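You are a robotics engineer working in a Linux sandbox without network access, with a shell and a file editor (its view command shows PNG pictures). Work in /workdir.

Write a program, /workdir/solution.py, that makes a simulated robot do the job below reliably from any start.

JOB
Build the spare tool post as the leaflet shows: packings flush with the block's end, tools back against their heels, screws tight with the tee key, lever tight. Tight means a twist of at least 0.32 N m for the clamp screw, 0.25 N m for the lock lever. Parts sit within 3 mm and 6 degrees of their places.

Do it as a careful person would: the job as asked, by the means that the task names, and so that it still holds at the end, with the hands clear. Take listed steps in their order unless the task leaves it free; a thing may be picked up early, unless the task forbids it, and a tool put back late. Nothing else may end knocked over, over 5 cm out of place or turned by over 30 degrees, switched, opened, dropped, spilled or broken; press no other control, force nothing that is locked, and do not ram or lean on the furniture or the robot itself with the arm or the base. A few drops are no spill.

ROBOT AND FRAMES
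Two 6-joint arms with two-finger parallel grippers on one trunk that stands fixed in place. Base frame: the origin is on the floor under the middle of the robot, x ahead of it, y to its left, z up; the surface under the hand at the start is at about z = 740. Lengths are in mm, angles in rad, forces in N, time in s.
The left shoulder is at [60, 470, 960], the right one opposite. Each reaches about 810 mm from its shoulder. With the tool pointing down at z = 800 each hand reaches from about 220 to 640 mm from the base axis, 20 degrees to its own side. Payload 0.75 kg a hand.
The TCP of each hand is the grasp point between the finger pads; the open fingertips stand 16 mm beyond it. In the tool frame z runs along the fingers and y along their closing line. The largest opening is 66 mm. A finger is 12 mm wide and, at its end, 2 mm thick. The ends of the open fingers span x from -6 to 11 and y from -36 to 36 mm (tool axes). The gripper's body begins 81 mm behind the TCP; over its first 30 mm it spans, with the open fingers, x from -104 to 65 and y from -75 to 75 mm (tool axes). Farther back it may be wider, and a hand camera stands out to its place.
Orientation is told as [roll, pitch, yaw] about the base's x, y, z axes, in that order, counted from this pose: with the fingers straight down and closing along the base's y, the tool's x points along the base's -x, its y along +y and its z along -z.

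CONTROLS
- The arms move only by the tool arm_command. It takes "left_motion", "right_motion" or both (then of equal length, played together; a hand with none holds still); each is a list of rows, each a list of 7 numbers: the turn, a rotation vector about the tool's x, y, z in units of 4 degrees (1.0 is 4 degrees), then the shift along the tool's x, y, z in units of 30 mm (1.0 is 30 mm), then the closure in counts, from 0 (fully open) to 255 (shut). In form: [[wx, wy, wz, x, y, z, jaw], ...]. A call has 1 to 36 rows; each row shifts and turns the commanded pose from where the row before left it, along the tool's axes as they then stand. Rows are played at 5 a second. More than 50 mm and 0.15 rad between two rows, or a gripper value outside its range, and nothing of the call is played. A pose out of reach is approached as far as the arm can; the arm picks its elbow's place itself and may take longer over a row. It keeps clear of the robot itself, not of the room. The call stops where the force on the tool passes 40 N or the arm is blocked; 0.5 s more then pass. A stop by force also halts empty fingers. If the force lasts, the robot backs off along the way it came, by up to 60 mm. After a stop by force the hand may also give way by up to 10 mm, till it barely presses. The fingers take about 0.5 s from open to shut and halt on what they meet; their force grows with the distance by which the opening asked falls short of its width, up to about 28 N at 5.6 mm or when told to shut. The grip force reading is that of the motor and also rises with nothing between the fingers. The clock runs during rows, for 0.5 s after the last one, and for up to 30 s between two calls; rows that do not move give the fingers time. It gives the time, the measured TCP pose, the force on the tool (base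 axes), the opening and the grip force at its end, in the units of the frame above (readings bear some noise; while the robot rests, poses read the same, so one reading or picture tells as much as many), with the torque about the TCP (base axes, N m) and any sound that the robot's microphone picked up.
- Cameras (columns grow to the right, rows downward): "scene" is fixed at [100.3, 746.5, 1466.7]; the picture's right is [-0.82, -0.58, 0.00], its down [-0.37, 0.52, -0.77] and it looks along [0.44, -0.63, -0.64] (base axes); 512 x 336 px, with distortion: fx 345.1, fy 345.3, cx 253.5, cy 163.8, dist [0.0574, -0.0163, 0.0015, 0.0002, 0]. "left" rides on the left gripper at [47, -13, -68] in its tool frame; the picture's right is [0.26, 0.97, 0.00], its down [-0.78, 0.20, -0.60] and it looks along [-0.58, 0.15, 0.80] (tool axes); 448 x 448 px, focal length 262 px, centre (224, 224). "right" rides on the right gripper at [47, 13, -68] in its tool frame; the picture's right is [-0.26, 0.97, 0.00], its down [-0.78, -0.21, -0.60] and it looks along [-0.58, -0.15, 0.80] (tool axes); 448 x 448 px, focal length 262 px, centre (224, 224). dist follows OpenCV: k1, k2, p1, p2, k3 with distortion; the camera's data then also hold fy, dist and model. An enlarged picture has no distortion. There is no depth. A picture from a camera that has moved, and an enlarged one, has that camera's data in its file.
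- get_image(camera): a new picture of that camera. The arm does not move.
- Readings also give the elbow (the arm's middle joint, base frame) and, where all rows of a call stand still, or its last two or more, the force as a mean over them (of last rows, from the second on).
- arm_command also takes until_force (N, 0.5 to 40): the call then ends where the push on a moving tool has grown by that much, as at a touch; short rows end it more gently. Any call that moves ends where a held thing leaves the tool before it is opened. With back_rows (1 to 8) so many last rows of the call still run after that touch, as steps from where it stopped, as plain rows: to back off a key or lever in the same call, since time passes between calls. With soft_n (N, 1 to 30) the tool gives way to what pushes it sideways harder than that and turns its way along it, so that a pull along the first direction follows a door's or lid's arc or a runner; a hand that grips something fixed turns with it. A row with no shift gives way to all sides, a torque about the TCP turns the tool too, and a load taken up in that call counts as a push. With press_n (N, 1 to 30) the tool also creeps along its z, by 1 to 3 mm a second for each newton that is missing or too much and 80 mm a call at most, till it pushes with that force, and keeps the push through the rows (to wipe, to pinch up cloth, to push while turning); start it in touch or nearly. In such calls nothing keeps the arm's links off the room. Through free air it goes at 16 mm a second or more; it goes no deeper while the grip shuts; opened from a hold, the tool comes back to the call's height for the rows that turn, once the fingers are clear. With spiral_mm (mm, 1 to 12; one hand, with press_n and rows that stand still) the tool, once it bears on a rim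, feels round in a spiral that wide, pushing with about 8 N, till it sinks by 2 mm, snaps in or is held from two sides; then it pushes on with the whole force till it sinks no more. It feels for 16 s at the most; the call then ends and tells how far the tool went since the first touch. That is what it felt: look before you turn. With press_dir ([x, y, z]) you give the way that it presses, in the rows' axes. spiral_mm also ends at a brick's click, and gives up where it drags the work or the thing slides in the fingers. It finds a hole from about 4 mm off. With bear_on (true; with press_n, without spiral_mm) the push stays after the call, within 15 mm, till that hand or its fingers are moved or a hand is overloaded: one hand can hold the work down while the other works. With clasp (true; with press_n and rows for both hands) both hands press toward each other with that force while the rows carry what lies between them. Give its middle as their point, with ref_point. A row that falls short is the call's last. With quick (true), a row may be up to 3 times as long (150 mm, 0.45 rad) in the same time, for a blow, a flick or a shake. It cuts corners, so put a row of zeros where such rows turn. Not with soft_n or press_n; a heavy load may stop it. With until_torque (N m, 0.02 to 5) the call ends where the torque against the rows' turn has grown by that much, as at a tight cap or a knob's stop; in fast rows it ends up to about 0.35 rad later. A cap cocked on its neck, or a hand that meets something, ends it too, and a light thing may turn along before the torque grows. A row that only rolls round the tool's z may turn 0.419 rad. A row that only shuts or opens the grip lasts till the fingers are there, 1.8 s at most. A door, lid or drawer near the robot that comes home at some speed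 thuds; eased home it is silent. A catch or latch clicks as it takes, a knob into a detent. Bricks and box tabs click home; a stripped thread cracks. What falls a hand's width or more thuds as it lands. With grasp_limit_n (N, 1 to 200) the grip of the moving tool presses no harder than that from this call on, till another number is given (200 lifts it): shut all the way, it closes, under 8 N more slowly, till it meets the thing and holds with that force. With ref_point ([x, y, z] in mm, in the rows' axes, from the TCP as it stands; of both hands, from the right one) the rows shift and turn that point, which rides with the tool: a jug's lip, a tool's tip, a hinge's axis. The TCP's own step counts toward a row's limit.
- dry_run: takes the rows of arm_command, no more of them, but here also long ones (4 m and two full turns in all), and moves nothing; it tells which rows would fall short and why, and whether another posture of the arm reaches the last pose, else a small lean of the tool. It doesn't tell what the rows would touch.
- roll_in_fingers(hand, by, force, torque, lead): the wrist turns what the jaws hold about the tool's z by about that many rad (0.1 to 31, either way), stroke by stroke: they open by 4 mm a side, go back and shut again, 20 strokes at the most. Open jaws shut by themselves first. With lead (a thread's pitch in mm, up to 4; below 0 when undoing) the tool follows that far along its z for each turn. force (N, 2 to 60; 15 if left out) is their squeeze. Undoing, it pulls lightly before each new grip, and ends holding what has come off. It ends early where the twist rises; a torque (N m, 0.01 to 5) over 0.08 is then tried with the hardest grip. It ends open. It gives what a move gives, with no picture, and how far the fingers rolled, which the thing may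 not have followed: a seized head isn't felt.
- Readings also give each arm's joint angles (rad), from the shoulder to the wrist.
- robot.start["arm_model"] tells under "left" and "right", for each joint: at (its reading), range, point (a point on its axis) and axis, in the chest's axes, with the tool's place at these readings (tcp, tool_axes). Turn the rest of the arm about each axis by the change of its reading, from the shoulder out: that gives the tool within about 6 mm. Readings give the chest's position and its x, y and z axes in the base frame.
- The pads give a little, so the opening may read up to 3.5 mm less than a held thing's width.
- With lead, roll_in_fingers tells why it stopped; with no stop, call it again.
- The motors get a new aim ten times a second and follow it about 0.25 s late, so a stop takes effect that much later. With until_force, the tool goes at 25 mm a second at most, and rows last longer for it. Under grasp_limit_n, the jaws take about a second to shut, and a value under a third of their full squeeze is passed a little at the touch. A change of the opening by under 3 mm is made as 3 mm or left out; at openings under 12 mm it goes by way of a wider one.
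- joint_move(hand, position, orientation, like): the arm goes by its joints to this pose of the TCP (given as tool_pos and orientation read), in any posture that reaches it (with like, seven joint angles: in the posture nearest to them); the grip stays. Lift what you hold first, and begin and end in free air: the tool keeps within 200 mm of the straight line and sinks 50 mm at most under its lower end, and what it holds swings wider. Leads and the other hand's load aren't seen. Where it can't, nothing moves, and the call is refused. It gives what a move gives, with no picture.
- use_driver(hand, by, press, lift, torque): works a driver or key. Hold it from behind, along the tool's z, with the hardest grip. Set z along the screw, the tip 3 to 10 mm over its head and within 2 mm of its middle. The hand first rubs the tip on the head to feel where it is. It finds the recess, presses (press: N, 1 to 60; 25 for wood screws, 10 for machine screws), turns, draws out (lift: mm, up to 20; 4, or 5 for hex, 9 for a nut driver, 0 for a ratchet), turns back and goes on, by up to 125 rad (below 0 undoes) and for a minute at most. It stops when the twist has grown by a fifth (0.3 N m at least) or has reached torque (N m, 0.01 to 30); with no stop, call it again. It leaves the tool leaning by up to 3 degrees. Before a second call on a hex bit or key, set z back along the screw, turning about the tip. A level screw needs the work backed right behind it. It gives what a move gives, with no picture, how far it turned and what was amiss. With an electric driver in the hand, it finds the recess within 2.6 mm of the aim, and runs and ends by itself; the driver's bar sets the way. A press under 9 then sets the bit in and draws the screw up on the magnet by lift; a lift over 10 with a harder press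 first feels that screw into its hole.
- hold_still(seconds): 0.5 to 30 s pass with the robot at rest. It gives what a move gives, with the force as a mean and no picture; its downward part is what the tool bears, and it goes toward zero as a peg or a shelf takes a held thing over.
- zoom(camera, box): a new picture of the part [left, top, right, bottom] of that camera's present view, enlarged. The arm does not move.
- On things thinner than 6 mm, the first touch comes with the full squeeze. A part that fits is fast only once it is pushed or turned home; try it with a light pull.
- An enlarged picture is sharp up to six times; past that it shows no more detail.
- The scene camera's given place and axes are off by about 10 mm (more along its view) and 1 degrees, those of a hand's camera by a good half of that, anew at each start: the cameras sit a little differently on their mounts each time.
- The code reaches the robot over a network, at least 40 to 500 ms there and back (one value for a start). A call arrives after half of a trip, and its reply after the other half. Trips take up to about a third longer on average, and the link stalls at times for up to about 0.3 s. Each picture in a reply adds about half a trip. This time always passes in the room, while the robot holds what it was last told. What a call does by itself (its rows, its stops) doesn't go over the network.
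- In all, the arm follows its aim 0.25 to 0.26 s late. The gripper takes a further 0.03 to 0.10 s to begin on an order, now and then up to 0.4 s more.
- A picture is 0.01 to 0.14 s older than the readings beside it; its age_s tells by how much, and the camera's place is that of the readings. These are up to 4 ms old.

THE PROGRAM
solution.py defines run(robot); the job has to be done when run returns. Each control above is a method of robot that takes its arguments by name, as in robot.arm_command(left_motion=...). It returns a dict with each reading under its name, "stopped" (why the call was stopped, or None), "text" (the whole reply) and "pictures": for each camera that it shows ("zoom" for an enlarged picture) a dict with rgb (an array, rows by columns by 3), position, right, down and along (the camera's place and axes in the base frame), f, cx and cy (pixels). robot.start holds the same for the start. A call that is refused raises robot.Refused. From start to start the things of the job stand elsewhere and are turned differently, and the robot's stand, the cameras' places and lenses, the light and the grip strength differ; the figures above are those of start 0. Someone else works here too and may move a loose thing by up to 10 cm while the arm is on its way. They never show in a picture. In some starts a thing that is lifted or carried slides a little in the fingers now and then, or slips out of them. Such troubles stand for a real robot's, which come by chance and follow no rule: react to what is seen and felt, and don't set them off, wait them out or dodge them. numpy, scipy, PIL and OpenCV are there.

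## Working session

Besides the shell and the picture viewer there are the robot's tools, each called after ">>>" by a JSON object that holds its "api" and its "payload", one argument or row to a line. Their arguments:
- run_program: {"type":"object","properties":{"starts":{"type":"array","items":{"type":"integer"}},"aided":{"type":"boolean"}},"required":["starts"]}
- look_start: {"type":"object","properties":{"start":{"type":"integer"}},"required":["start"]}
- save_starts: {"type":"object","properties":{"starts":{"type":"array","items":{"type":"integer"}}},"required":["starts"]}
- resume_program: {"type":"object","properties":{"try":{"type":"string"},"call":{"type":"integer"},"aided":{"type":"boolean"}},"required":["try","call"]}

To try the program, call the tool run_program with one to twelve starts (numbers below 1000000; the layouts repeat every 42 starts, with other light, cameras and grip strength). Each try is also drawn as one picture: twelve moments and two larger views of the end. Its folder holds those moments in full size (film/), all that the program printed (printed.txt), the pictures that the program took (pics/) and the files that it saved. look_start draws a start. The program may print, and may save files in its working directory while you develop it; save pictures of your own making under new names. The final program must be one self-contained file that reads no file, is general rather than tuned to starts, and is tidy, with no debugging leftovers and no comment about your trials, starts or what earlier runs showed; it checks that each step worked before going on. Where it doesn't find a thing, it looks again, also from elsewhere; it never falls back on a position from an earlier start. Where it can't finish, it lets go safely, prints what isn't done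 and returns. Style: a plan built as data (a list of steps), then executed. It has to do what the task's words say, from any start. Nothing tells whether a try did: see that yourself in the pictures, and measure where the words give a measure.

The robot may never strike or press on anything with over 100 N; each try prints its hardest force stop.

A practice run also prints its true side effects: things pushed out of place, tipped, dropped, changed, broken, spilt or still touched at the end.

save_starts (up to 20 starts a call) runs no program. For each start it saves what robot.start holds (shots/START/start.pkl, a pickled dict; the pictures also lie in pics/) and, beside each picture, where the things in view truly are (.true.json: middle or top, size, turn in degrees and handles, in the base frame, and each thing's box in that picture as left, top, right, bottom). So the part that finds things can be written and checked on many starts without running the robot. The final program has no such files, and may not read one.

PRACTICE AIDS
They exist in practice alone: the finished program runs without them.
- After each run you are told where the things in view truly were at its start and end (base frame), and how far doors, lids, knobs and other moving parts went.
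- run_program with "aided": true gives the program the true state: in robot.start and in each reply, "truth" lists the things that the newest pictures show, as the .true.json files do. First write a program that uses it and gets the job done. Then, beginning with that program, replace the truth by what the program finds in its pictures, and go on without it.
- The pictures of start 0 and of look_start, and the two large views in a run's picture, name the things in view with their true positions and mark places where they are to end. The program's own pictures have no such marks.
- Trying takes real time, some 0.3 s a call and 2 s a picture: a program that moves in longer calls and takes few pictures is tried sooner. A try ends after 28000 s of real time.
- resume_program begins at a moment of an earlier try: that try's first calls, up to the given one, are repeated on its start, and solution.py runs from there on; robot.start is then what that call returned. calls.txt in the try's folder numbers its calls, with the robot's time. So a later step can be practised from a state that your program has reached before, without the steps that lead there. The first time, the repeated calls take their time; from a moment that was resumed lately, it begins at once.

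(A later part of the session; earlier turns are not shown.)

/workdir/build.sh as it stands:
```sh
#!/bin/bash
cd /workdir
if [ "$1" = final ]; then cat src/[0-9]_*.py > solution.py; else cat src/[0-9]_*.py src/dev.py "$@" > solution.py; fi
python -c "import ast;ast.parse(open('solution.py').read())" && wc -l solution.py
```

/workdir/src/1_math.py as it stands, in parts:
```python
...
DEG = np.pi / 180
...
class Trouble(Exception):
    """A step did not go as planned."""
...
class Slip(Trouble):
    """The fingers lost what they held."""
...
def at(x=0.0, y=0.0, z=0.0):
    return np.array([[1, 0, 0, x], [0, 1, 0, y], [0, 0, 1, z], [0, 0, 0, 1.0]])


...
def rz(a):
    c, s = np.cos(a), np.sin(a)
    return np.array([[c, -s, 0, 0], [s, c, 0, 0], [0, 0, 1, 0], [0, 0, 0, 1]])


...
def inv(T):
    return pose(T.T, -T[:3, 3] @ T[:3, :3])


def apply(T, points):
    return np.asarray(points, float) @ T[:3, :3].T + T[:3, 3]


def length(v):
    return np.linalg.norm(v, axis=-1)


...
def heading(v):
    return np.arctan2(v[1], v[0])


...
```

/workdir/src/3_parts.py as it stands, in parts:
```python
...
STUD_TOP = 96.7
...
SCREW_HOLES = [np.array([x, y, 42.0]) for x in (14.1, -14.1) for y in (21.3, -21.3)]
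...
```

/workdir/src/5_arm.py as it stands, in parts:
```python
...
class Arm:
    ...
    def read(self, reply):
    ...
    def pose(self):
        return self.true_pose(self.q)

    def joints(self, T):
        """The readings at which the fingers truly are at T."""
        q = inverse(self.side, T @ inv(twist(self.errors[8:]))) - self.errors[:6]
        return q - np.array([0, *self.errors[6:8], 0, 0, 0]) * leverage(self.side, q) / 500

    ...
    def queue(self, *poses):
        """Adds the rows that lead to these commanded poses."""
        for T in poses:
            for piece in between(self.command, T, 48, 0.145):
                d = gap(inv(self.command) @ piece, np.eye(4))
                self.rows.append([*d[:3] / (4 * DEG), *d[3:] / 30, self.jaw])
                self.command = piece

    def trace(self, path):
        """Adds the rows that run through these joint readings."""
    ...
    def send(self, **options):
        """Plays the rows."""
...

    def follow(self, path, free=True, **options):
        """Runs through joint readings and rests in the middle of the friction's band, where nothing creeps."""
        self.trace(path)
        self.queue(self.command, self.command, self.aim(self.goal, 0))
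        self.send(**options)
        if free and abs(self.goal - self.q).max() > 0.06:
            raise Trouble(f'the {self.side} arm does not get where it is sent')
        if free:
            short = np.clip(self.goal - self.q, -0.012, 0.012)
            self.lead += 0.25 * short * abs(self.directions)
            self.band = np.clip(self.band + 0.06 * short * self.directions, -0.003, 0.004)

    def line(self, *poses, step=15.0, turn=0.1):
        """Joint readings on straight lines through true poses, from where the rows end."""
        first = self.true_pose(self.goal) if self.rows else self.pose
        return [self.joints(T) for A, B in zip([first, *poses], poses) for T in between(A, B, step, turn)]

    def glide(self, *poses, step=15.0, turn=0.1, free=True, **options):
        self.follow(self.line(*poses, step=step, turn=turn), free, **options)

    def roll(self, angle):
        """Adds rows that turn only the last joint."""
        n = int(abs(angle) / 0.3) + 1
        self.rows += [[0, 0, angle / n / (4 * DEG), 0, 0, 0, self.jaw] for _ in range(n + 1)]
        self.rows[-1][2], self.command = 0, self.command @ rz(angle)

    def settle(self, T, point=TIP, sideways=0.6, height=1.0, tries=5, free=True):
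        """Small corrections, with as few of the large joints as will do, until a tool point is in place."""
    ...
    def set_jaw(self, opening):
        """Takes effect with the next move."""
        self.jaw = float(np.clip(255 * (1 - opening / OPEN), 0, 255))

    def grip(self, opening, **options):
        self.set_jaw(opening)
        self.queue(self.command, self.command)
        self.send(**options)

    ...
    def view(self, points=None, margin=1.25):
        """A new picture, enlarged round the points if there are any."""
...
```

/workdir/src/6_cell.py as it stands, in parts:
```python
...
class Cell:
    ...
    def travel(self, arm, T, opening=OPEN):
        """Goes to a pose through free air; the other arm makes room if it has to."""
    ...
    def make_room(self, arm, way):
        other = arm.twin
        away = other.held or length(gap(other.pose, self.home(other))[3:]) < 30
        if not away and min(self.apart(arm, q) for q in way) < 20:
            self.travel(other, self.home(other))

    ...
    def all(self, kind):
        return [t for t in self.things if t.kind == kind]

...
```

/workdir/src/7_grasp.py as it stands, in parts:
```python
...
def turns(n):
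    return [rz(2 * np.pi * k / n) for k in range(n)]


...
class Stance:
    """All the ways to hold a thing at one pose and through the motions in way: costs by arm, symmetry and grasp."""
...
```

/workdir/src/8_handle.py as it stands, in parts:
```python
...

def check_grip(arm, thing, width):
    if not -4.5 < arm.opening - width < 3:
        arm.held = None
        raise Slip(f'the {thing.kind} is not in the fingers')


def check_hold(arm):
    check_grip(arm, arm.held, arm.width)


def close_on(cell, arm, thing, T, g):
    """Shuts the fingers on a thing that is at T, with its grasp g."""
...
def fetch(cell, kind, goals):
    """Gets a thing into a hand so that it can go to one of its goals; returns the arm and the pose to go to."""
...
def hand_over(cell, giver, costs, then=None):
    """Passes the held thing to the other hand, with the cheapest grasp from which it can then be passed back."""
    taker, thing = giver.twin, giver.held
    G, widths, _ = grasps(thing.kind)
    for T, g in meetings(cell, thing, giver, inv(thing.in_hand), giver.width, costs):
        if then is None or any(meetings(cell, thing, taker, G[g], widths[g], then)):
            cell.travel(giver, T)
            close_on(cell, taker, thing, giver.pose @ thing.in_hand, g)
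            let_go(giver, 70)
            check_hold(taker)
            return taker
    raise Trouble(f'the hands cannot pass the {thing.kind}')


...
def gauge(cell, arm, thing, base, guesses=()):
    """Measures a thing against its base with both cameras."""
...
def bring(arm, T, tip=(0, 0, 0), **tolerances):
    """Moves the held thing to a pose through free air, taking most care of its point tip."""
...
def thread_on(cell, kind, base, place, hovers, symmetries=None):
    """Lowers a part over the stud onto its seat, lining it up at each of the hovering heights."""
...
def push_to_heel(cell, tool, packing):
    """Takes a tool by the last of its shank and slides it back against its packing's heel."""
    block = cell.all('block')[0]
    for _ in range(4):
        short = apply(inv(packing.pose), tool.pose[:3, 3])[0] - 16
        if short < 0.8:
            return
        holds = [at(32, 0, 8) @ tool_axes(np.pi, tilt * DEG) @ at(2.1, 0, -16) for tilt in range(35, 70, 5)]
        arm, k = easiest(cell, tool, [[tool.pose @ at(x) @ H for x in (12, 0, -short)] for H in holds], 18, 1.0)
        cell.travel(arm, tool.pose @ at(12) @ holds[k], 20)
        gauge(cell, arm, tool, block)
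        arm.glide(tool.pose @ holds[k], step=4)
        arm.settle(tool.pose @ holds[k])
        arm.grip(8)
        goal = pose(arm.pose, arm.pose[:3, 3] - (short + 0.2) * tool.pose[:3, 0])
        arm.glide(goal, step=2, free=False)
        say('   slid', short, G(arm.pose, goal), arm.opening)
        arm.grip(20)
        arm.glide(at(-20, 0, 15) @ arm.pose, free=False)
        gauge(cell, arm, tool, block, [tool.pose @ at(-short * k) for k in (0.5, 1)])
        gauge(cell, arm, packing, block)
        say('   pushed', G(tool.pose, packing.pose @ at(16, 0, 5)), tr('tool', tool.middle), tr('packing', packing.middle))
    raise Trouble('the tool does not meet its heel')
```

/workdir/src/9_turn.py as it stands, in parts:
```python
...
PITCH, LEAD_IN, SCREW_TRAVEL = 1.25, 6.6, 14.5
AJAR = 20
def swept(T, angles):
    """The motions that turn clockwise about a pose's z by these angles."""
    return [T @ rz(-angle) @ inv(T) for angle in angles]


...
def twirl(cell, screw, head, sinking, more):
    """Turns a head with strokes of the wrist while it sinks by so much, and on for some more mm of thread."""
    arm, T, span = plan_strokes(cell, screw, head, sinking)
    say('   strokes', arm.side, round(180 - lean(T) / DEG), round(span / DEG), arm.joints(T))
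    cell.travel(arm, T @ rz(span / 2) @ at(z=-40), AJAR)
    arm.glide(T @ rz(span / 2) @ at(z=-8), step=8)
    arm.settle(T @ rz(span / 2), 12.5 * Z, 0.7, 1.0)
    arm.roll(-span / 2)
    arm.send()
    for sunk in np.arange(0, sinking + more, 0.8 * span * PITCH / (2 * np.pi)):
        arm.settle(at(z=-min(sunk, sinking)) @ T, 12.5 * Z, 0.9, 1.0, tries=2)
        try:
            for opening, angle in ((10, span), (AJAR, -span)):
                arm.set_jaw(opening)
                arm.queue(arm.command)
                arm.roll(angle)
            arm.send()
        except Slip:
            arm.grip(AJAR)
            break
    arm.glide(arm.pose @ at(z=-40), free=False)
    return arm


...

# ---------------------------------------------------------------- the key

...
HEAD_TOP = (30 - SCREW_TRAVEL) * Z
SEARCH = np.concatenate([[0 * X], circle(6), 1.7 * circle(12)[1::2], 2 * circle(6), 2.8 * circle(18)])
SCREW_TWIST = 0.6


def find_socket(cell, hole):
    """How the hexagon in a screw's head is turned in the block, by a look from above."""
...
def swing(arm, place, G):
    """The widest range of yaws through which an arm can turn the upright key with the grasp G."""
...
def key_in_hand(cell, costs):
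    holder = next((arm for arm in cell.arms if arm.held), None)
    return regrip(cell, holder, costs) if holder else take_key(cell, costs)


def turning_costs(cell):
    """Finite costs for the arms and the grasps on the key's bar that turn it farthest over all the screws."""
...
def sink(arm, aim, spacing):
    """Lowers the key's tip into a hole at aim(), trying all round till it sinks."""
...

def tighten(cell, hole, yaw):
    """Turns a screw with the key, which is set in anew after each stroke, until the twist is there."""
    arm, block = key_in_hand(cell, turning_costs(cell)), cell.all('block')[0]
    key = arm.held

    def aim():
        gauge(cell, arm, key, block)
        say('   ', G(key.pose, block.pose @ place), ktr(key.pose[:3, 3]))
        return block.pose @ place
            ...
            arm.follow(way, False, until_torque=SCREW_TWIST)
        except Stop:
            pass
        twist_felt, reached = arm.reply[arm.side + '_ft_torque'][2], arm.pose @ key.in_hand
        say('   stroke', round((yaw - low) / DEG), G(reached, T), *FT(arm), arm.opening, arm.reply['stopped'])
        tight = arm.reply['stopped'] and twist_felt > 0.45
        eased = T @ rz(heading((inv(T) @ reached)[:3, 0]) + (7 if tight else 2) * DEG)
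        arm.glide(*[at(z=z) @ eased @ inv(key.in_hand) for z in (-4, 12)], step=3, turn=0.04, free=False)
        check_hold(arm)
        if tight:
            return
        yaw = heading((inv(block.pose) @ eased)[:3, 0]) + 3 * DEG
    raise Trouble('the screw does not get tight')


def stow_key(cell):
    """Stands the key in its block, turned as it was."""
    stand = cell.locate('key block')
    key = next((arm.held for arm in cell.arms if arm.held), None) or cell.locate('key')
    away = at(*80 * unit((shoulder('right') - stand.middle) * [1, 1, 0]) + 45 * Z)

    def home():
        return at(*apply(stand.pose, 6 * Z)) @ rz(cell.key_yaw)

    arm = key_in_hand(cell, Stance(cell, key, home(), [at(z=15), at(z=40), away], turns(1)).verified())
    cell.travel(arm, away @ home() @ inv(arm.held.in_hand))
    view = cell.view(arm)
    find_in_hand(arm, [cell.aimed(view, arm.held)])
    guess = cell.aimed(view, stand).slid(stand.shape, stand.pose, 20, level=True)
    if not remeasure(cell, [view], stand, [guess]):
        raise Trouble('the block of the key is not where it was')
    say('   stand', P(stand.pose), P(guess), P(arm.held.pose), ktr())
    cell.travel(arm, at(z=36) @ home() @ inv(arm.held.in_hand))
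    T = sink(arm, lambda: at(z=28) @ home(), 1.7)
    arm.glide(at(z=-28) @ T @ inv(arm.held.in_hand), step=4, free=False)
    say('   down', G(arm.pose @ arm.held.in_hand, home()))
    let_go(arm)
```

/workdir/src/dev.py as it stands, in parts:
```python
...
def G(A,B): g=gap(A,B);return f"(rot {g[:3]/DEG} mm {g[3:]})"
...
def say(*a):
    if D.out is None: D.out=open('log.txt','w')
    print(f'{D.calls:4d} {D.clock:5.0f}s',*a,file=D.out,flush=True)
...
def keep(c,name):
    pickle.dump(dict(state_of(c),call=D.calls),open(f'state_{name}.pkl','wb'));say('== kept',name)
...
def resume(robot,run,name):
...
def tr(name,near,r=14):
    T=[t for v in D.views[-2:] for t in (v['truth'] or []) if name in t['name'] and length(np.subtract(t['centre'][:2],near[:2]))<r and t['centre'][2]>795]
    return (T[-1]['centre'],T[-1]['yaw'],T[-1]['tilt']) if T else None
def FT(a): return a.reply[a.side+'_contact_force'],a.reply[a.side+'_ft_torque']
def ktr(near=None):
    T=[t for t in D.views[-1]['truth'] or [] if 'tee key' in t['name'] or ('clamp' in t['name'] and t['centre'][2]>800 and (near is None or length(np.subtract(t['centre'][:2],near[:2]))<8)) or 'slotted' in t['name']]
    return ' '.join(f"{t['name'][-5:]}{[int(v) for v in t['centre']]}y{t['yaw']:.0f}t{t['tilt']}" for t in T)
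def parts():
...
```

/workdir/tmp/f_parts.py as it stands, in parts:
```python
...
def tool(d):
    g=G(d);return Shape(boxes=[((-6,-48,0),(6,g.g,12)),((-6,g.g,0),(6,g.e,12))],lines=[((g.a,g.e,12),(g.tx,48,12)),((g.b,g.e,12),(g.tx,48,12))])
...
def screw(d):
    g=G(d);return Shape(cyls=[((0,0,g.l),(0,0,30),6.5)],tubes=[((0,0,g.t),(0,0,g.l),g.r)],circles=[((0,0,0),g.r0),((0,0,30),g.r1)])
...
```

```bash
cd /workdir && ./L 052
```

```text
/workdir/runs/052_start0
 955 2273s socket 0.84 12 [13.9 21.1 57.3 | 0.0 0.0 40.5] block[560, 30, 823]y90t0 screw[575, 51, 844]y132t0 e key[690, -361, 799]y-66t0
 957 2276s socket 0.84 12 [14.1 -20.9 57.1 | -0.0 0.0 29.4] block[560, 30, 823]y90t0 screw[574, 9, 844]y-59t0 e key[690, -361, 799]y-66t0
 957 2276s spans [85. 35.]
 961 2286s inspect key True [688.4 -359.0 744.9 | 0.5 -0.2 -65.4] (rot [-0.36 -0.73 -0.54] mm [ 2.92 -0.75 -0.58])
 969 2312s take key right moved (rot [ 0.07 0.61 -0. ] mm [-7.55 1.79 -2.83]) opening 4.8 of 6 tilt 68 score 0.65
 988 2366s (rot [-0.37 -0.32 0.47] mm [ 1.2 -0.35 11.27]) block[560, 30, 823]y90t0 screw[575, 51, 844]y132t0 e key[576, 52, 923]y161t0
 991 2375s peck [0. 0. 0.] [-0.1 -0.22 3.2 ] (rot [-0.44 -0.01 0.22] mm [ 0.74 -1.83 -4.28])
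 992 2384s stroke 70 (rot [ -2.51 2.04 -67.73] mm [-4.83 -3.14 -0.34]) [-4.3, -0.3, 0.2] [0.37, 0.22, 1.55] 29.4 None
 993 2388s !! arm_command stopped in row 12 (left hand): the held thing left the tool; the commanded pose is now the measured one
 993 2388s Traceback (most recent call last):
 File "solution.py", line 1952, in run
 try: experiment(robot)
 File "solution.py", line 2010, in experiment
 tighten(c,h,y);c.view(c.arms[1]);say(ktr(),parts())
 File "solution.py", line 1874, in tighten
 arm.glide(*[at(z=z) @ eased @ inv(key.in_hand) for z in (-4, 12)], step=3, turn=0.04, free=False)
 File "solution.py", line 867, in glide
 self.follow(self.line(*poses, step=step, turn=turn), free, **options)
 File "solution.py", line 1959, in _f
 try: _follow(self,path,*a,**k)
 File "solution.py", line 853, in follow
 self.send(**options)
 File "solution.py", line 847, in send
 raise (Slip if 'left the tool' in why else Stop)(f'the {self.side} arm was stopped: {why}')
<run_path>.Slip: the left arm was stopped: stopped in row 12 (left hand): the held thing left the tool; the commanded pose is now the measured one

 993 2388s real 77 cpu 7
```

```bash
cd /workdir && tail -5 runs/052_start0/calls.txt | cut -c1-400; ls runs/052_start0; cat runs/052_start0/printed.txt | head
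```

```text
989 2369.9 s arm_command
990 2371.8 s arm_command
991 2374.9 s arm_command
992 2384.4 s arm_command
993 2387.9 s arm_command
calls.txt
film
film.png
log.pkl
log.txt
moves.pkl
pics
printed.txt
solution.py
```

```bash
cd /workdir && ./L 050 | tail -50
```

```text
/workdir/runs/050_start0
 959 2278s ['[13.8 20.8 57.2 | 0.0 0.1 40.5]', '[12.8 -20.0 58.8 | 0.0 0.1 29.7]'] block[560, 30, 823]y90t0 screw[574, 9, 844]y-59t0 screw[575, 51, 844]y132t0 e key[690, -361, 799]y-66t0
 963 2288s inspect key True [688.5 -359.1 744.5 | 0.5 -0.2 -65.5] (rot [-0.38 -0.66 -0.58] mm [ 3.03 -0.84 -0.97])
 963 2288s key 1 171 [[0, 6], [0, 33]] 80.00000000000001
 974 2318s take key right moved (rot [-0.04 0.05 1.4 ] mm [-3.45 0.98 -1.09]) opening 4.8 of 6 tilt 68 score 0.67
 986 2357s == kept key
 986 2357s 270.0 370.0 340.21663189224546
 991 2375s (rot [-0.01 0.19 -0.08] mm [-1.19 -1.15 12.93]) block[560, 30, 823]y90t0 screw[575, 51, 844]y132t0 e key[574, 51, 926]y160t0
 998 2391s peck [0. 0. 0.] [-0.29 1.74 2.54] (rot [-0.21 0.01 -0.19] mm [-0.2 -1.42 -5.29])
 998 2391s == kept in
 999 2391s 0 (rot [-0.21 0.01 -0.19] mm [-0.2 -1.42 -5.29]) block[560, 30, 823]y89t0 screw[575, 51, 844]y132t0 e key[575, 51, 908]y160t0 [-2.2, 2.2, -2.4] [-0.12, -0.17, -0.06] 12.9
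1001 2393s 4 (rot [-0.1 -0.2 -4.18] mm [-0.13 -1.49 -5.23]) block[560, 30, 823]y89t0 screw[575, 51, 844]y132t0 e key[575, 51, 907]y156t0 [-2.6, 2.2, -2.1] [-0.21, -0.21, -0.09] 12.9
1003 2396s 8 (rot [-0.26 -0.31 -8.16] mm [ 0.43 -2.3 -5.15]) block[560, 30, 823]y88t0 screw[575, 50, 844]y130t0 e key[575, 50, 908]y152t0 [2.5, -2.4, -1.6] [0.09, -0.06, 0.2] 12.9
1005 2398s 12 (rot [ -0.36 -0.33 -12.12] mm [ 0.14 -2.52 -4.74]) block[560, 29, 823]y86t0 screw[575, 49, 844]y127t0 e key[575, 50, 908]y148t1 [2.3, -1.9, -2.4] [-0.12, -0.27, 0.11] 12.9
1007 2400s 16 (rot [ -0.49 -0.42 -15.68] mm [ 0.35 -2.42 -4.94]) block[560, 29, 823]y86t0 screw[575, 49, 844]y123t0 e key[575, 50, 908]y145t1 [3.2, -2.6, -2.1] [-0.19, -0.04, 0.14] 12.9
1009 2403s 20 (rot [ -0.5 -0.25 -20.04] mm [-0.06 -2.56 -5.09]) block[560, 29, 823]y85t0 screw[575, 49, 844]y120t0 e key[575, 50, 908]y141t1 [2.6, -2.6, -1.0] [0.09, 0.0, 0.28] 12.9
1011 2405s 24 (rot [ -0.62 0.03 -24.1 ] mm [-0.37 -2.9 -4.94]) block[560, 29, 823]y85t0 screw[575, 49, 844]y117t0 e key[575, 50, 908]y138t1 [7.7, -5.3, 0.1] [0.17, 0.01, 0.3] 13.1
1013 2407s 28 (rot [ -0.74 -0.11 -27.8 ] mm [-0.73 -2.88 -4.75]) block[560, 29, 823]y85t0 screw[575, 49, 844]y114t0 e key[575, 50, 908]y135t1 [4.4, -3.3, -0.4] [0.17, 0.15, 0.29] 13.1
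1015 2410s 32 (rot [ -0.93 -0.06 -31.45] mm [-1.09 -3.26 -4.59]) block[560, 29, 823]y85t1 screw[575, 49, 845]y111t1 e key[575, 50, 908]y132t1 [1.9, -2.9, -3.9] [0.04, -0.17, 0.58] 13.5
1017 2412s 36 (rot [ -0.85 0.01 -35.69] mm [-1.18 -2.69 -4.63]) block[560, 29, 823]y85t1 screw[575, 49, 845]y109t1 e key[575, 50, 908]y130t1 [-0.4, -0.3, -2.6] [-0.04, 0.19, 0.4] 13.7
1019 2415s 40 (rot [ -1.24 0.27 -39.45] mm [-1.03 -3.55 -4.75]) block[560, 29, 823]y85t1 e key[575, 49, 908]y126t1 [-0.5, -0.9, -0.2] [-0.12, -0.01, 0.57] 13.9
1021 2417s 44 (rot [ -1.22 0.33 -43.18] mm [-0.93 -3.33 -4.85]) block[560, 29, 823]y85t1 e key[575, 49, 908]y124t1 [1.1, -2.1, 0.0] [-0.07, 0.2, 0.56] 14.2
1023 2420s 48 (rot [ -1.43 0.48 -46.69] mm [-0.86 -3.41 -4.65]) block[560, 29, 823]y84t1 e key[576, 50, 908]y123t1 [-1.1, -2.3, -3.8] [0.22, -0.1, 1.35] 16.1
1025 2422s 52 (rot [ -1.7 0.9 -50.35] mm [-1.82 -3.05 -4.59]) block[560, 29, 823]y84t1 e key[576, 50, 908]y123t1 [-2.9, -0.4, -1.6] [0.3, 0.01, 1.47] 18.6
1025 2422s real 126 cpu 8
```

```bash
cd /workdir && cat exp/x15.py; cat exp/x9.py; cat exp/x1.py; ./L 048 | tail -40
```

```text
FORCE=4
def twirl(cell, screw, head, sinking, more):
    arm, T, span = plan_strokes(cell, screw, head, sinking)
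    say('   strokes', arm.side, round(180 - lean(T) / DEG), round(span / DEG), arm.joints(T))
    cell.travel(arm, T @ rz(span / 2) @ at(z=-40), AJAR)
    arm.glide(T @ rz(span / 2) @ at(z=-8), step=8)
    arm.settle(T @ rz(span / 2), 12.5 * Z, 0.7, 1.0)
    arm.roll(-span / 2)
    arm.send()
    for k,sunk in enumerate(np.arange(0, sinking + more, 0.8 * span * PITCH / (2 * np.pi))):
        arm.settle(at(z=-min(sunk, sinking)) @ T, 12.5 * Z, 0.9, 1.0, tries=2)
        try:
            for opening, angle in ((0, span), (AJAR, -span)):
                arm.set_jaw(opening)
                arm.queue(arm.command)
                arm.roll(angle)
                if opening==0 and (k<3 or k%15==0):
                    arm.send(grasp_limit_n=FORCE);cell.view(arm);say(k,'shut',arm.opening,arm.reply[arm.side+'_grasp_force'],ktr(head),parts())
            arm.send(grasp_limit_n=FORCE)
        except Slip:
            arm.grip(AJAR)
            break
    arm.glide(arm.pose @ at(z=-40), free=False)
    return arm
def experiment(robot):
    c=resume(robot,'038_start0','in1')
    s=[t for t in c.all('screw') if t.mounted];s=min(s,key=lambda t:t.middle[1])
    run_down(c,s,SCREW_HOLES[1]);say(parts())
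    keep(c,'down1')
def experiment(robot):
    c=resume(robot,'029_start0','tools')
    for k,h in enumerate(SCREW_HOLES):
        s=insert_screw(c,h);keep(c,f'in{k}')
        run_down(c,s,h);keep(c,f'down{k}')
def experiment(robot):
    c=Cell(robot)
    for a in c.arms:
        D.tag='fingers';l=a.lens;c.find_fingers(a);say(a.side,G(a.lens,l),max(f[2] for f in D.views[-1]['fits']));c.travel(a,c.home(a))
    for a in c.arms:
        D.tag='calib';c.calibrate(a);say(a.side,P(c.slide.pose),len(c.sightings))
    for a in c.arms: say(a.side,a.errors/np.r_[[DEG]*11,1,1,1],a.lead*1000,a.band*1000)
    R=np.array([gap(a.true_pose(q)@T,c.slide.pose) for a,q,T,w in c.sightings]);say('resid',R.std(0)/np.r_[[DEG]*3,1,1,1])
    for a in c.arms:
        D.tag='survey';c.survey(a)
    keep(c,'survey')
/workdir/runs/048_start0
 677 0s strokes right 40 120 [ 0.73 0.89 0.93 0.06 0.62 -1.05]
 684 1625s 0 shut 14.1 4.7 block[560, 30, 823]y88t0 screw[574, 8, 852]y-144t0 (88.0, 0, [[-12.8, 21.6], [14.8, -21.5], [4.3, 21.2], [-1.2, -22.1]])
 688 1634s 1 shut 14.2 4.1 block[560, 30, 823]y88t0 screw[574, 8, 851]y159t0 (88.0, 0, [[-12.8, 21.6], [14.8, -21.5], [4.3, 21.2], [-1.2, -22.1]])
 693 1644s 2 shut 14.1 4.5 block[560, 30, 823]y89t0 screw[574, 9, 851]y97t0 (89.0, 0, [[-12.4, 21.8], [15.4, -21.7], [3.6, 21.1], [-0.6, -22.0]])
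 703 1671s !! arm_command stopped in row 6 (right hand): the held thing left the tool; the commanded pose is now the measured one
 708 1679s ran 6.86 ([574.0, 9.0, 851.0], -48.0, 0) ([560.0, 30.0, 823.0], 89.0, 0)
 708 1679s strokes right 40 70 [ 0.73 0.9 0.91 0.06 0.62 -0.36]
 717 1697s 0 shut 13.9 6.1 block[560, 30, 823]y89t0 screw[574, 9, 851]y-87t0 (89.0, 0, [[-12.4, 21.8], [15.4, -21.7], [3.6, 21.1], [-0.6, -22.0]])
 722 1707s 1 shut 14.4 3.3 block[561, 30, 823]y90t0 screw[574, 9, 850]y-138t0 (90.0, 0, [[-13.0, 22.0], [14.0, -21.0], [3.0, 21.0], [-2.0, -22.0]])
 727 1717s 2 shut 14.8 3.1 block[560, 30, 823]y89t0 screw[574, 8, 850]y179t0 (89.0, 0, [[-12.4, 21.8], [15.4, -21.7], [3.6, 21.1], [-0.6, -22.0]])
 743 1758s !! arm_command stopped in row 5 (right hand): the held thing left the tool; the commanded pose is now the measured one
 748 1766s ran 5.96 ([574.0, 8.0, 850.0], 51.0, 0) ([560.0, 29.0, 823.0], 89.0, 0)
 748 1766s strokes right 40 40 [ 0.74 0.9 0.92 0.05 0.61 -2.78]
 756 1786s 0 shut 14.1 5.5 block[560, 30, 823]y89t0 screw[574, 8, 850]y22t0 (89.0, 0, [[-12.4, 21.8], [14.4, -21.8], [3.6, 21.1], [-1.6, -22.0]])
 759 1791s 1 shut 14.4 3.8 block[560, 30, 823]y89t0 screw[574, 8, 850]y3t0 (89.0, 0, [[-12.4, 21.8], [14.4, -21.8], [3.6, 21.1], [-1.6, -22.0]])
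 764 1800s 2 shut 14.1 5.6 block[560, 30, 823]y89t0 screw[574, 9, 849]y-32t0 (89.0, 0, [[-12.4, 21.8], [14.4, -20.8], [3.6, 21.1], [-1.6, -21.0]])
 801 1888s 15 shut 14.8 5.3 block[560, 29, 823]y87t0 screw[573, 7, 849]y76t0 (87.0, 0, [[-12.1, 21.4], [15.1, -21.2], [3.9, 21.2], [-0.9, -21.1]])
 842 1987s 30 shut 15.0 4.2 block[560, 29, 823]y86t0 screw[573, 7, 848]y135t0 (86.0, 0, [[-12.5, 21.2], [14.4, -20.0], [3.5, 21.3], [-1.5, -21.2]])
 871 2065s ran 2.59 ([573.0, 7.0, 847.0], -159.0, 0) ([560.0, 29.0, 823.0], 87.0, 0)
 871 2065s strokes right 40 40 [ 0.74 0.9 0.93 0.05 0.6 -2.78]
 877 2078s 0 shut 14.6 4.6 block[560, 29, 823]y87t0 screw[573, 8, 846]y167t0 (87.0, 0, [[-12.1, 21.4], [14.1, -20.3], [3.9, 21.2], [-1.9, -20.1]])
 880 2083s 1 shut 14.1 4.5 block[560, 29, 823]y87t0 screw[573, 8, 846]y142t0 (87.0, 0, [[-12.1, 21.4], [14.1, -20.3], [3.9, 21.2], [-1.9, -20.1]])
 883 2088s 2 shut 14.6 3.4 block[560, 29, 823]y87t0 screw[573, 8, 846]y117t0 (87.0, 0, [[-12.1, 21.4], [14.1, -20.3], [3.9, 21.2], [-1.9, -20.1]])
 912 2161s 15 shut 14.2 3.5 block[560, 30, 823]y88t0 screw[573, 8, 845]y-168t0 (88.0, 0, [[-12.7, 20.6], [14.7, -20.5], [4.3, 20.2], [-1.3, -21.1]])
 945 2244s 30 shut 14.6 3.3 block[560, 30, 823]y90t0 screw[574, 9, 844]y-58t0 (90.0, 0, [[-12.0, 21.0], [15.0, -20.0], [5.0, 21.0], [-1.0, -21.0]])
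 952 2258s ran 0.46 ([574.0, 9.0, 844.0], -59.0, 0) ([560.0, 30.0, 823.0], 90.0, 0)
 952 2258s (90.0, 0, [[-12.0, 21.0], [14.0, -21.0], [5.0, 21.0], [-2.0, -21.0]])
 952 2258s == kept down1
 952 2258s real 714 cpu 8
```

```bash
cd /workdir && python - <<'E'
import re
def sub(f,a,b,n=1):
    s=open(f).read(); assert s.count(a)>=1,(f,a); open(f,'w').write(s.replace(a,b) if n==0 else s.replace(a,b,n))
sub('src/5_arm.py','''    def follow(self, path, free=True, **options):
        """Runs through joint readings and rests in the middle of the friction's band, where nothing creeps."""
        self.trace(path)
        self.queue(self.command, self.command, self.aim(self.goal, 0))
        self.send(**options)
        if free and''','''    def follow(self, path, free=True):
        """Runs through joint readings and rests in the middle of the friction's band, where nothing creeps."""
        for _ in range(3):
            self.trace(path)
            self.queue(self.command, self.command, self.aim(self.goal, 0))
            try:
                self.send()
                break
            except Slip:
                self.check_hold()
                path = path[length(path - self.q).argmin():]
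        if free and''')
sub('src/5_arm.py','''    def glide(self, *poses, step=15.0, turn=0.1, free=True, **options):
        self.follow(self.line(*poses, step=step, turn=turn), free, **options)
''','''    def glide(self, *poses, step=15.0, turn=0.1, free=True):
        self.follow(self.line(*poses, step=step, turn=turn), free)

    def check_hold(self):
        if self.held and not -4.5 < self.opening - self.width < 4:
            lost, self.held = self.held, None
            raise Slip(f'the {lost.kind} is not in the fingers')
''')
sub('src/5_arm.py','n = int(abs(angle) / 0.3) + 1','n = int(abs(angle) / 0.36) + 1')
sub('src/8_handle.py','''def check_grip(arm, thing, width):
    if not -4.5 < arm.opening - width < 3:
        arm.held = None
        raise Slip(f'the {thing.kind} is not in the fingers')


def check_hold(arm):
    check_grip(arm, arm.held, arm.width)


''','')
sub('src/8_handle.py','''    check_grip(arm, thing, width)
    arm.held, arm.grasp, arm.width, thing.in_hand, thing.mounted = thing, g, width, inv(G), False
''','''    arm.held, arm.grasp, arm.width = thing, g, width
    arm.check_hold()
    thing.in_hand, thing.mounted = inv(G), False
''')
sub('src/8_handle.py','check_hold(arm)','arm.check_hold()',0)
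sub('src/8_handle.py','check_hold(taker)','taker.check_hold()',0)
sub('src/8_handle.py','arm.grip(8)','arm.grip(0, grasp_limit_n=18)')
sub('src/9_turn.py','check_hold(arm)','arm.check_hold()',0)
s=open('src/9_turn.py').read()
a=s.index("    for sunk in np.arange(0, sinking + more");b=s.index("# ---------------------------------------------------------------- the key")
s=s[:a]+'''    for sunk in np.arange(0, sinking + more, 0.75 * span * PITCH / (2 * np.pi)):
        start = at(z=-min(sunk, sinking)) @ T
        arm.settle(start, 12.5 * Z, 0.9, 1.0, tries=2)
        for opening, angle in ((0, span), (AJAR, -span)):
            arm.set_jaw(opening)
            arm.queue(arm.command)
            arm.roll(angle)
        try:
            arm.send(grasp_limit_n=8)
        except Slip:
            arm.grip(AJAR)
            arm.glide(start)
    arm.glide(arm.pose @ at(z=-40), free=False)
    return arm


def run_down(cell, screw, hole):
    """Turns a screw with the fingers until it stands on the tool."""
    block, left = cell.all('block')[0], SCREW_TRAVEL - LEAD_IN
    for _ in range(9):
        last = left < 2
        sinking = max(left, 0) if last else 0.58 * left
        head = apply(block.pose, hole + (27 - SCREW_TRAVEL + max(left, 0)) * Z)
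        arm = twirl(cell, screw, head, sinking, 0.6 * last)
        gauge(cell, arm, screw, block, [screw.pose @ at(z=-sinking * k) for k in (0.5, 1)])
        left = apply(inv(block.pose), screw.pose[:3, 3])[2] - hole[2] + SCREW_TRAVEL
        say('   ran', round(left, 2), tr('screw', screw.middle), parts())
        if last and left < 0.45:
            return
    raise Trouble('the screw does not run down')


'''+s[b:]
s=s.replace("SCREW_TWIST = 0.6\n","SCREW_TWIST, PRIED, BACKLASH = 0.9, 2.0, 9 * DEG\n")
a=s.index("def tighten");b=s.index("def stow_key")
s=s[:a]+'''def wrench(arm, T, span):
    """Turns the key on from T in small steps; tells whether its twist has grown so that it pries the fingers."""
    slack, angle, effort = arm.opening, 0.0, 0.0
    while angle < span and effort < 1:
        angle = min(span, angle + (2 if effort > 0.45 else 6) * DEG)
        arm.glide(T @ rz(-angle) @ inv(arm.held.in_hand), free=False)
        effort = max((arm.opening - slack) / PRIED, arm.reply[arm.side + '_ft_torque'][2] / SCREW_TWIST)
        say('      wrench', round(angle / DEG), *FT(arm), arm.opening)
    return effort >= 1


def tighten(cell, hole, yaw):
    """Turns a screw with the key, which is set in anew after each stroke, until the twist is there."""
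    arm, block = key_in_hand(cell, turning_costs(cell)), cell.all('block')[0]
    key = arm.held

    def aim():
        gauge(cell, arm, key, block)
        say('   ', G(key.pose, block.pose @ place), ktr(key.pose[:3, 3]))
        return block.pose @ place

    for _ in range(10):
        low, high = swing(arm, apply(block.pose, hole + HEAD_TOP), inv(key.in_hand)) - heading(block.pose[:3, 0])
        high = min(high, (low + high) / 2 + 55 * DEG)
        yaw = high - (high - yaw) % (60 * DEG)
        place = at(*hole + HEAD_TOP) @ rz(yaw)
        cell.travel(arm, at(z=10) @ block.pose @ place @ inv(key.in_hand))
        T = sink(arm, aim, 1.2)
        cell.make_room(arm, [arm.joints(T @ rz(-a) @ inv(key.in_hand)) for a in np.linspace(0, yaw - low, 8)])
        tight = wrench(arm, at(z=-7) @ T, yaw - low)
        eased = T @ rz(heading((inv(T) @ arm.pose @ key.in_hand)[:3, 0]) + BACKLASH)
        arm.glide(*[at(z=z) @ eased @ inv(key.in_hand) for z in (-5, 12)], step=3, turn=0.04, free=False)
        arm.check_hold()
        if tight:
            return
        yaw = heading((inv(block.pose) @ eased)[:3, 0])
    raise Trouble('the screw does not get tight')


'''+s[b:]
open('src/9_turn.py','w').write(s)
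E
cat > exp/x17.py <<'E'
def keytest(robot):
    c=resume(robot,'048_start0','down1');c.key_yaw=None
    Y=[find_socket(c,h) for h in SCREW_HOLES[:2]]
    for h,y in zip(SCREW_HOLES,Y):
        tighten(c,h,y);c.view(c.arms[1]);say(ktr(),parts())
    keep(c,'tight')
    stow_key(c);c.view(c.arms[1]);say(ktr())
    keep(c,'stowed')
def levertest(robot):
    c=resume(robot,'020_start0','block');c.key_yaw=None
    b=c.all('block')[0]
    thread_on(c,'collar',c.slide,at(z=50),[STUD_TOP+3-50]);keep(c,'collar')
    thread_on(c,'washer',c.slide,at(z=78),[STUD_TOP+3-78]);keep(c,'washer')
    mouth = c.slide.pose @ at(z=STUD_TOP - 4)
    angles = np.arange(1, 6) * 15 * DEG
    arm, T = fetch(c, 'lever', lambda t: [Stance(c, t, mouth, [at(z=12), *swept(mouth, angles)], turns(24))])
    l=arm.held;T=T@at(z=4)
    c.travel(arm,at(z=12)@T@inv(l.in_hand))
    for _ in range(3):
        gauge(c,arm,l,c.slide);say(G(l.pose,at(z=3)@T),tr('lever',l.middle,40));bring(arm,at(z=3)@T)
    keep(c,'over')
    for z in (-2,-5,-8,-11):
        arm.glide(at(z=z)@T@inv(l.in_hand),step=2,free=False)
        gauge(c,arm,l,c.slide);say(z,G(l.pose,T),tr('lever',l.middle,40),FT(arm))
def experiment(robot):
    (keytest if robot.start['clock']>1500 else levertest)(robot)
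E
./build.sh exp/x17.py; grep -n "" runs/020_start0/log.txt | tail -3
```

```text
2038 solution.py
15: 206   496s    released (rot [ 0.23  0.22 -0.31] mm [ 0.1  -0.14  0.13])
16: 206   496s == kept block
17: 206   496s real 117 cpu 4
```

>>> {"api": "resume_program", "payload": {
  "try": "048_start0",
  "call": 952,
  "aided": true
}}

```text
start 0: the program ran to its end; ended at 2484 s after 99 calls; force stops 0; side effects: tp key is still touched; picture: runs/053_start0/film.png
truly, at the start (base frame, mm): bronze pivot sleeve middle [442.0, 23.0, 764.0], turned 88.0 degrees; seating ring middle [723.0, 318.0, 744.0], turned 32.0 degrees; slotted tool block middle [529.0, 233.0, 761.0], turned 90.0 degrees; heeled packing middle [431.0, 447.0, 748.0], turned -113.0 degrees; green lathe tool middle [679.0, 426.0, 746.0], turned -100.0 degrees; heeled packing middle [402.0, 303.0, 748.0], turned 177.0 degrees; green lathe tool middle [540.0, 388.0, 746.0], turned -107.0 degrees; tall post collar middle [542.0, -382.0, 754.0], turned 34.0 degrees; brass thrust washer middle [659.0, -107.0, 762.0], turned -126.0 degrees; clamp screw middle [412.0, -49.0, 745.0], turned -64.0 degrees; clamp screw middle [546.0, -171.0, 745.0], turned -115.0 degrees; clamp screw middle [367.0, -268.0, 745.0], turned 87.0 degrees; clamp screw middle [370.0, -354.0, 745.0], turned 96.0 degrees; lock lever middle [650.0, -264.0, 751.0], turned -16.0 degrees; screw block middle [450.0, -280.0, 751.0], turned -90.0 degrees; washer peg middle [659.0, -107.0, 752.0], turned -126.0 degrees
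truly, at the end (base frame, mm): bronze pivot sleeve middle [560.0, 30.0, 818.0], turned 122.0 degrees; seating ring middle [560.0, 30.0, 798.0], turned -91.0 degrees; slotted tool block middle [560.0, 29.0, 823.0], turned 86.0 degrees; heeled packing middle [572.0, 7.0, 821.0], turned 87.0 degrees; green lathe tool middle [556.0, 9.0, 824.0], turned 86.0 degrees; heeled packing middle [549.0, 51.0, 821.0], turned -94.0 degrees; green lathe tool middle [566.0, 49.0, 823.0], turned -94.0 degrees; tall post collar middle [542.0, -382.0, 754.0], turned 34.0 degrees; brass thrust washer middle [659.0, -107.0, 762.0], turned -126.0 degrees; clamp screw middle [572.0, 7.0, 845.0], turned -63.0 degrees; clamp screw middle [575.0, 49.0, 845.0], turned 104.0 degrees; lock lever middle [650.0, -264.0, 751.0], turned -16.0 degrees; red tee key middle [574.0, 50.0, 909.0], turned 125.0 degrees; washer peg middle [659.0, -107.0, 752.0], turned -126.0 degrees; tool post leaflet middle [870.0, -11.0, 873.0], turned -92.0 degrees; key block middle [689.0, -362.0, 757.0], turned -66.0 degrees
```

>>> {"api": "resume_program", "payload": {
  "try": "020_start0",
  "call": 206,
  "aided": true
}}

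```text
start 0: the program ran to its end; ended at 684 s after 69 calls; force stops 0; side effects: none; picture: runs/054_start0/film.png
truly, at the start (base frame, mm): bronze pivot sleeve middle [442.0, 23.0, 764.0], turned 88.0 degrees; seating ring middle [723.0, 318.0, 744.0], turned 32.0 degrees; slotted tool block middle [529.0, 233.0, 761.0], turned 90.0 degrees; heeled packing middle [431.0, 447.0, 748.0], turned -113.0 degrees; green lathe tool middle [679.0, 426.0, 746.0], turned -100.0 degrees; heeled packing middle [402.0, 303.0, 748.0], turned 177.0 degrees; green lathe tool middle [540.0, 388.0, 746.0], turned -107.0 degrees; tall post collar middle [542.0, -382.0, 754.0], turned 34.0 degrees; brass thrust washer middle [659.0, -107.0, 762.0], turned -126.0 degrees; clamp screw middle [412.0, -49.0, 745.0], turned -64.0 degrees; clamp screw middle [546.0, -171.0, 745.0], turned -115.0 degrees; clamp screw middle [367.0, -268.0, 745.0], turned 87.0 degrees; clamp screw middle [370.0, -354.0, 745.0], turned 96.0 degrees; lock lever middle [650.0, -264.0, 751.0], turned -16.0 degrees; screw block middle [450.0, -280.0, 751.0], turned -90.0 degrees; washer peg middle [659.0, -107.0, 752.0], turned -126.0 degrees
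truly, at the end (base frame, mm): bronze pivot sleeve middle [560.0, 30.0, 818.0], turned 119.0 degrees; seating ring middle [560.0, 30.0, 798.0], turned -90.0 degrees; slotted tool block middle [560.0, 30.0, 823.0], turned 90.0 degrees; heeled packing middle [431.0, 447.0, 748.0], turned -113.0 degrees; green lathe tool middle [679.0, 426.0, 746.0], turned -100.0 degrees; heeled packing middle [402.0, 303.0, 748.0], turned 177.0 degrees; green lathe tool middle [540.0, 388.0, 746.0], turned -107.0 degrees; tall post collar middle [560.0, 30.0, 858.0], turned 19.0 degrees; brass thrust washer middle [560.0, 30.0, 875.0], turned -155.0 degrees; clamp screw middle [412.0, -49.0, 745.0], turned -64.0 degrees; clamp screw middle [546.0, -171.0, 745.0], turned -115.0 degrees; lock lever middle [650.0, -264.0, 751.0], turned -16.0 degrees; red tee key middle [690.0, -361.0, 799.0], turned -66.0 degrees; key block middle [690.0, -361.0, 757.0], turned -66.0 degrees; washer peg middle [659.0, -107.0, 752.0], turned -126.0 degrees; packing rest middle [450.0, 360.0, 747.0], turned -90.0 degrees
```

```bash
cd /workdir; ./L 053; ./L 054
```

```text
/workdir/runs/053_start0
 955 2273s socket 0.87 12 [13.9 21.1 57.3 | 0.0 -0.0 40.3] block[560, 30, 823]y90t0 screw[575, 51, 844]y132t0 e key[690, -361, 799]y-66t0
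 957 2276s socket 0.87 12 [14.1 -20.9 57.1 | -0.0 0.0 29.2] block[560, 30, 823]y90t0 screw[574, 9, 844]y-59t0 e key[690, -361, 799]y-66t0
 957 2276s spans [85. 35.]
 961 2286s inspect key True [687.1 -359.4 744.9 | 0.1 -0.1 -65.4] (rot [-0.42 -0.24 -0.53] mm [ 1.64 -1.2 -0.49])
 974 2320s take key right moved (rot [ 0.16 0.35 -0.26] mm [-5.98 2.1 -2.43]) opening 4.8 of 6 tilt 67 score 0.65
 991 2371s (rot [-0.65 0.2 -0.2 ] mm [-0.73 -1.95 10.29]) block[560, 30, 823]y90t0 screw[575, 51, 844]y132t0 e key[574, 51, 923]y160t1
 993 2377s peck [0. 0. 0.] [0.07 0.18 1.97] (rot [-0.54 -0.32 0.12] mm [ 0.78 -1.41 -1.81])
 996 2379s (rot [-0.15 0.3 -0.17] mm [-0.91 -0.56 10.71]) block[560, 30, 823]y89t0 screw[575, 51, 844]y132t0 e key[574, 52, 923]y160t0
1000 2390s peck [1.2 0. 0. ] [0.32 0. 2.33] (rot [-0.49 -0.15 0.02] mm [-0.35 -1.58 -1.52])
1003 2392s (rot [ 0.06 1.05 -0.05] mm [-1.69 0.25 7.8 ]) block[560, 30, 823]y89t0 screw[575, 51, 844]y132t0 e key[574, 52, 920]y160t1
1010 2408s peck [0.6 1.04 0. ] [-0.26 -0.36 3.44] (rot [-0.16 -0.52 -0.08] mm [ 0.52 -0.93 0.26])
1013 2410s (rot [ 0.11 0.17 -0.4 ] mm [-1.51 1.41 7.27]) block[560, 30, 823]y89t0 e key[574, 54, 919]y160t0
1019 2424s peck [-0.6 1.04 0. ] [-0.04 1.47 2.4 ] (rot [-0.02 -0.39 -0.21] mm [ 0.41 -0.64 0.08])
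1022 2426s (rot [-0.23 0.29 0.32] mm [-1.73 1.06 10.36]) block[560, 30, 823]y89t0 e key[574, 54, 922]y160t0
1029 2442s peck [-1.2 0. 0. ] [0.54 0.72 3.05] (rot [ 0.04 -0.8 -0.12] mm [ 1.6 -0.13 0.23])
1032 2444s (rot [-0.07 -0.07 0.09] mm [-0.93 0.03 9.18]) block[560, 30, 823]y89t0 screw[575, 51, 844]y132t0 e key[574, 53, 921]y160t0
1037 2456s peck [-0.6 -1.04 0. ] [ 0.04 -0.3 3.03] (rot [-0.14 -0.18 -0.03] mm [-0.21 -0.81 -4.23])
1038 2458s wrench 6 [4.2, -4.4, 0.4] [0.19, 0.17, 0.22] 12.9
1039 2460s wrench 12 [3.8, -5.6, -0.2] [0.16, 0.24, 0.25] 12.9
1040 2462s wrench 18 [-0.5, -1.4, -2.0] [0.14, 0.08, 0.19] 12.9
1041 2464s wrench 24 [4.4, -3.3, -2.4] [0.03, -0.19, 0.33] 12.9
1042 2466s wrench 30 [1.3, -2.7, 0.3] [-0.22, -0.1, 0.35] 13.1
1043 2468s wrench 36 [-1.7, -0.9, -3.1] [-0.29, -0.26, 0.71] 13.7
1044 2470s wrench 38 [-1.6, -0.5, -2.0] [-0.26, -0.26, 0.75] 13.9
1045 2472s wrench 40 [4.7, -4.6, -2.0] [0.06, 0.08, 0.55] 13.9
1046 2474s wrench 42 [3.2, -2.9, -1.4] [0.01, 0.18, 0.55] 13.9
1047 2476s wrench 44 [-0.1, -1.8, -2.5] [0.04, 0.24, 0.59] 14.1
1048 2477s wrench 46 [4.4, -5.0, -0.9] [0.1, -0.09, 1.06] 14.6
1050 2481s block[560, 29, 823]y86t1 screw[572, 7, 845]y-63t1 screw[575, 49, 845]y104t1 e key[574, 50, 908]y125t1 (86.0, 1, [[-12.5, 21.2], [13.5, -21.1], [4.6, 20.4], [-2.6, -20.2]])
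1050 2481s spans [85. 35.]
1051 2484s !! arm_command stopped in row 6 (left hand): the arm was blocked; the commanded pose is now the measured one
1051 2484s Traceback (most recent call last):
 File "solution.py", line 1959, in run
 try: experiment(robot)
 File "solution.py", line 2038, in experiment
 (keytest if robot.start['clock']>1500 else levertest)(robot)
 File "solution.py", line 2017, in keytest
 tighten(c,h,y);c.view(c.arms[1]);say(ktr(),parts())
 File "solution.py", line 1876, in tighten
 cell.travel(arm, at(z=10) @ block.pose @ place @ inv(key.in_hand))
 File "solution.py", line 1036, in travel
 return arm.follow(way)
 File "solution.py", line 1966, in _f
 try: _follow(self,path,*a,**k)
 File "solution.py", line 855, in follow
 self.send()
 File "solution.py", line 847, in send
 raise (Slip if 'left the tool' in why else Stop)(f'the {self.side} arm was stopped: {why}')
<run_path>.Stop: the left arm was stopped: stopped in row 6 (left hand): the arm was blocked; the commanded pose is now the measured one

1051 2484s real 165 cpu 10
/workdir/runs/054_start0
 210 508s inspect collar True [539.0 -381.4 738.5 | 0.1 0.2 0.0] (rot [-0.06 0.17 0. ] mm [ 0.56 -0.57 -1.46])
 220 534s take collar right moved (rot [-0.91 0.12 0.06] mm [ 0.33 0.23 -0.57]) opening 23.2 of 24 tilt 52 score 0.79
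 228 567s hover collar 49.7 [-0.83 -0.23 -0.1 ] [ 1.04 -0.32 -9.2 ] left [-0.23 -0.37 0.26]
 229 569s entry [-0.03 0.65 -0.39] [0.1, -0.2, -1.0]
 233 575s seated (rot [ 0.91 -1.26 -0.12] mm [0.45 0.49 1.75]) [-2.8, -4.2, -1.4]
 237 581s released (rot [-0.38 0.08 -0.01] mm [ 0.31 -0.45 1.21])
 237 581s == kept collar
 242 597s inspect washer True [653.9 -105.4 760.6 | 0.3 -0.2 -0.1] (rot [ 0.34 -0.17 -0.11] mm [-0.24 -0.96 0.73])
 255 630s take washer right moved (rot [-1.55 0.84 -0.05] mm [ 0.84 0.81 -0.27]) opening 26.8 of 28 tilt 51 score 0.75
 261 653s hover washer 21.700000000000003 [-0.09 1.04 0.22] [-0.87 0.03 -5.91] left [ 0.53 -0.28 0.93]
 262 656s entry [-1. 0.15 1.54] [2.8, 2.9, -1.2]
 265 658s seated (rot [-0.85 0.71 -0.33] mm [0.34 0.7 4.92]) [-0.5, -0.9, 2.0]
 270 667s released (rot [0.37 0.42 0.01] mm [-0.22 0.14 1.25])
 270 667s == kept washer
 275 683s inspect lever True [614.9 -276.0 754.0 | -90.5 8.1 -17.2] (rot [-0.55 -0.72 0.31] mm [ 0.11 0.69 -0.72])
 275 683s Traceback (most recent call last):
 File "solution.py", line 1959, in run
 try: experiment(robot)
 File "solution.py", line 2038, in experiment
 (keytest if robot.start['clock']>1500 else levertest)(robot)
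 File "solution.py", line 2028, in levertest
 arm, T = fetch(c, 'lever', lambda t: [Stance(c, t, mouth, [at(z=12), *swept(mouth, angles)], turns(24))])
 File "solution.py", line 1405, in fetch
 arm, g, T, end = plan_transfer(cell, thing, stances := goals(thing))
 File "solution.py", line 1334, in plan_transfer
 raise Trouble(f'there is no way to take the {thing.kind} to its place')
<run_path>.Trouble: there is no way to take the lever to its place

 275 683s real 341 cpu 14
```

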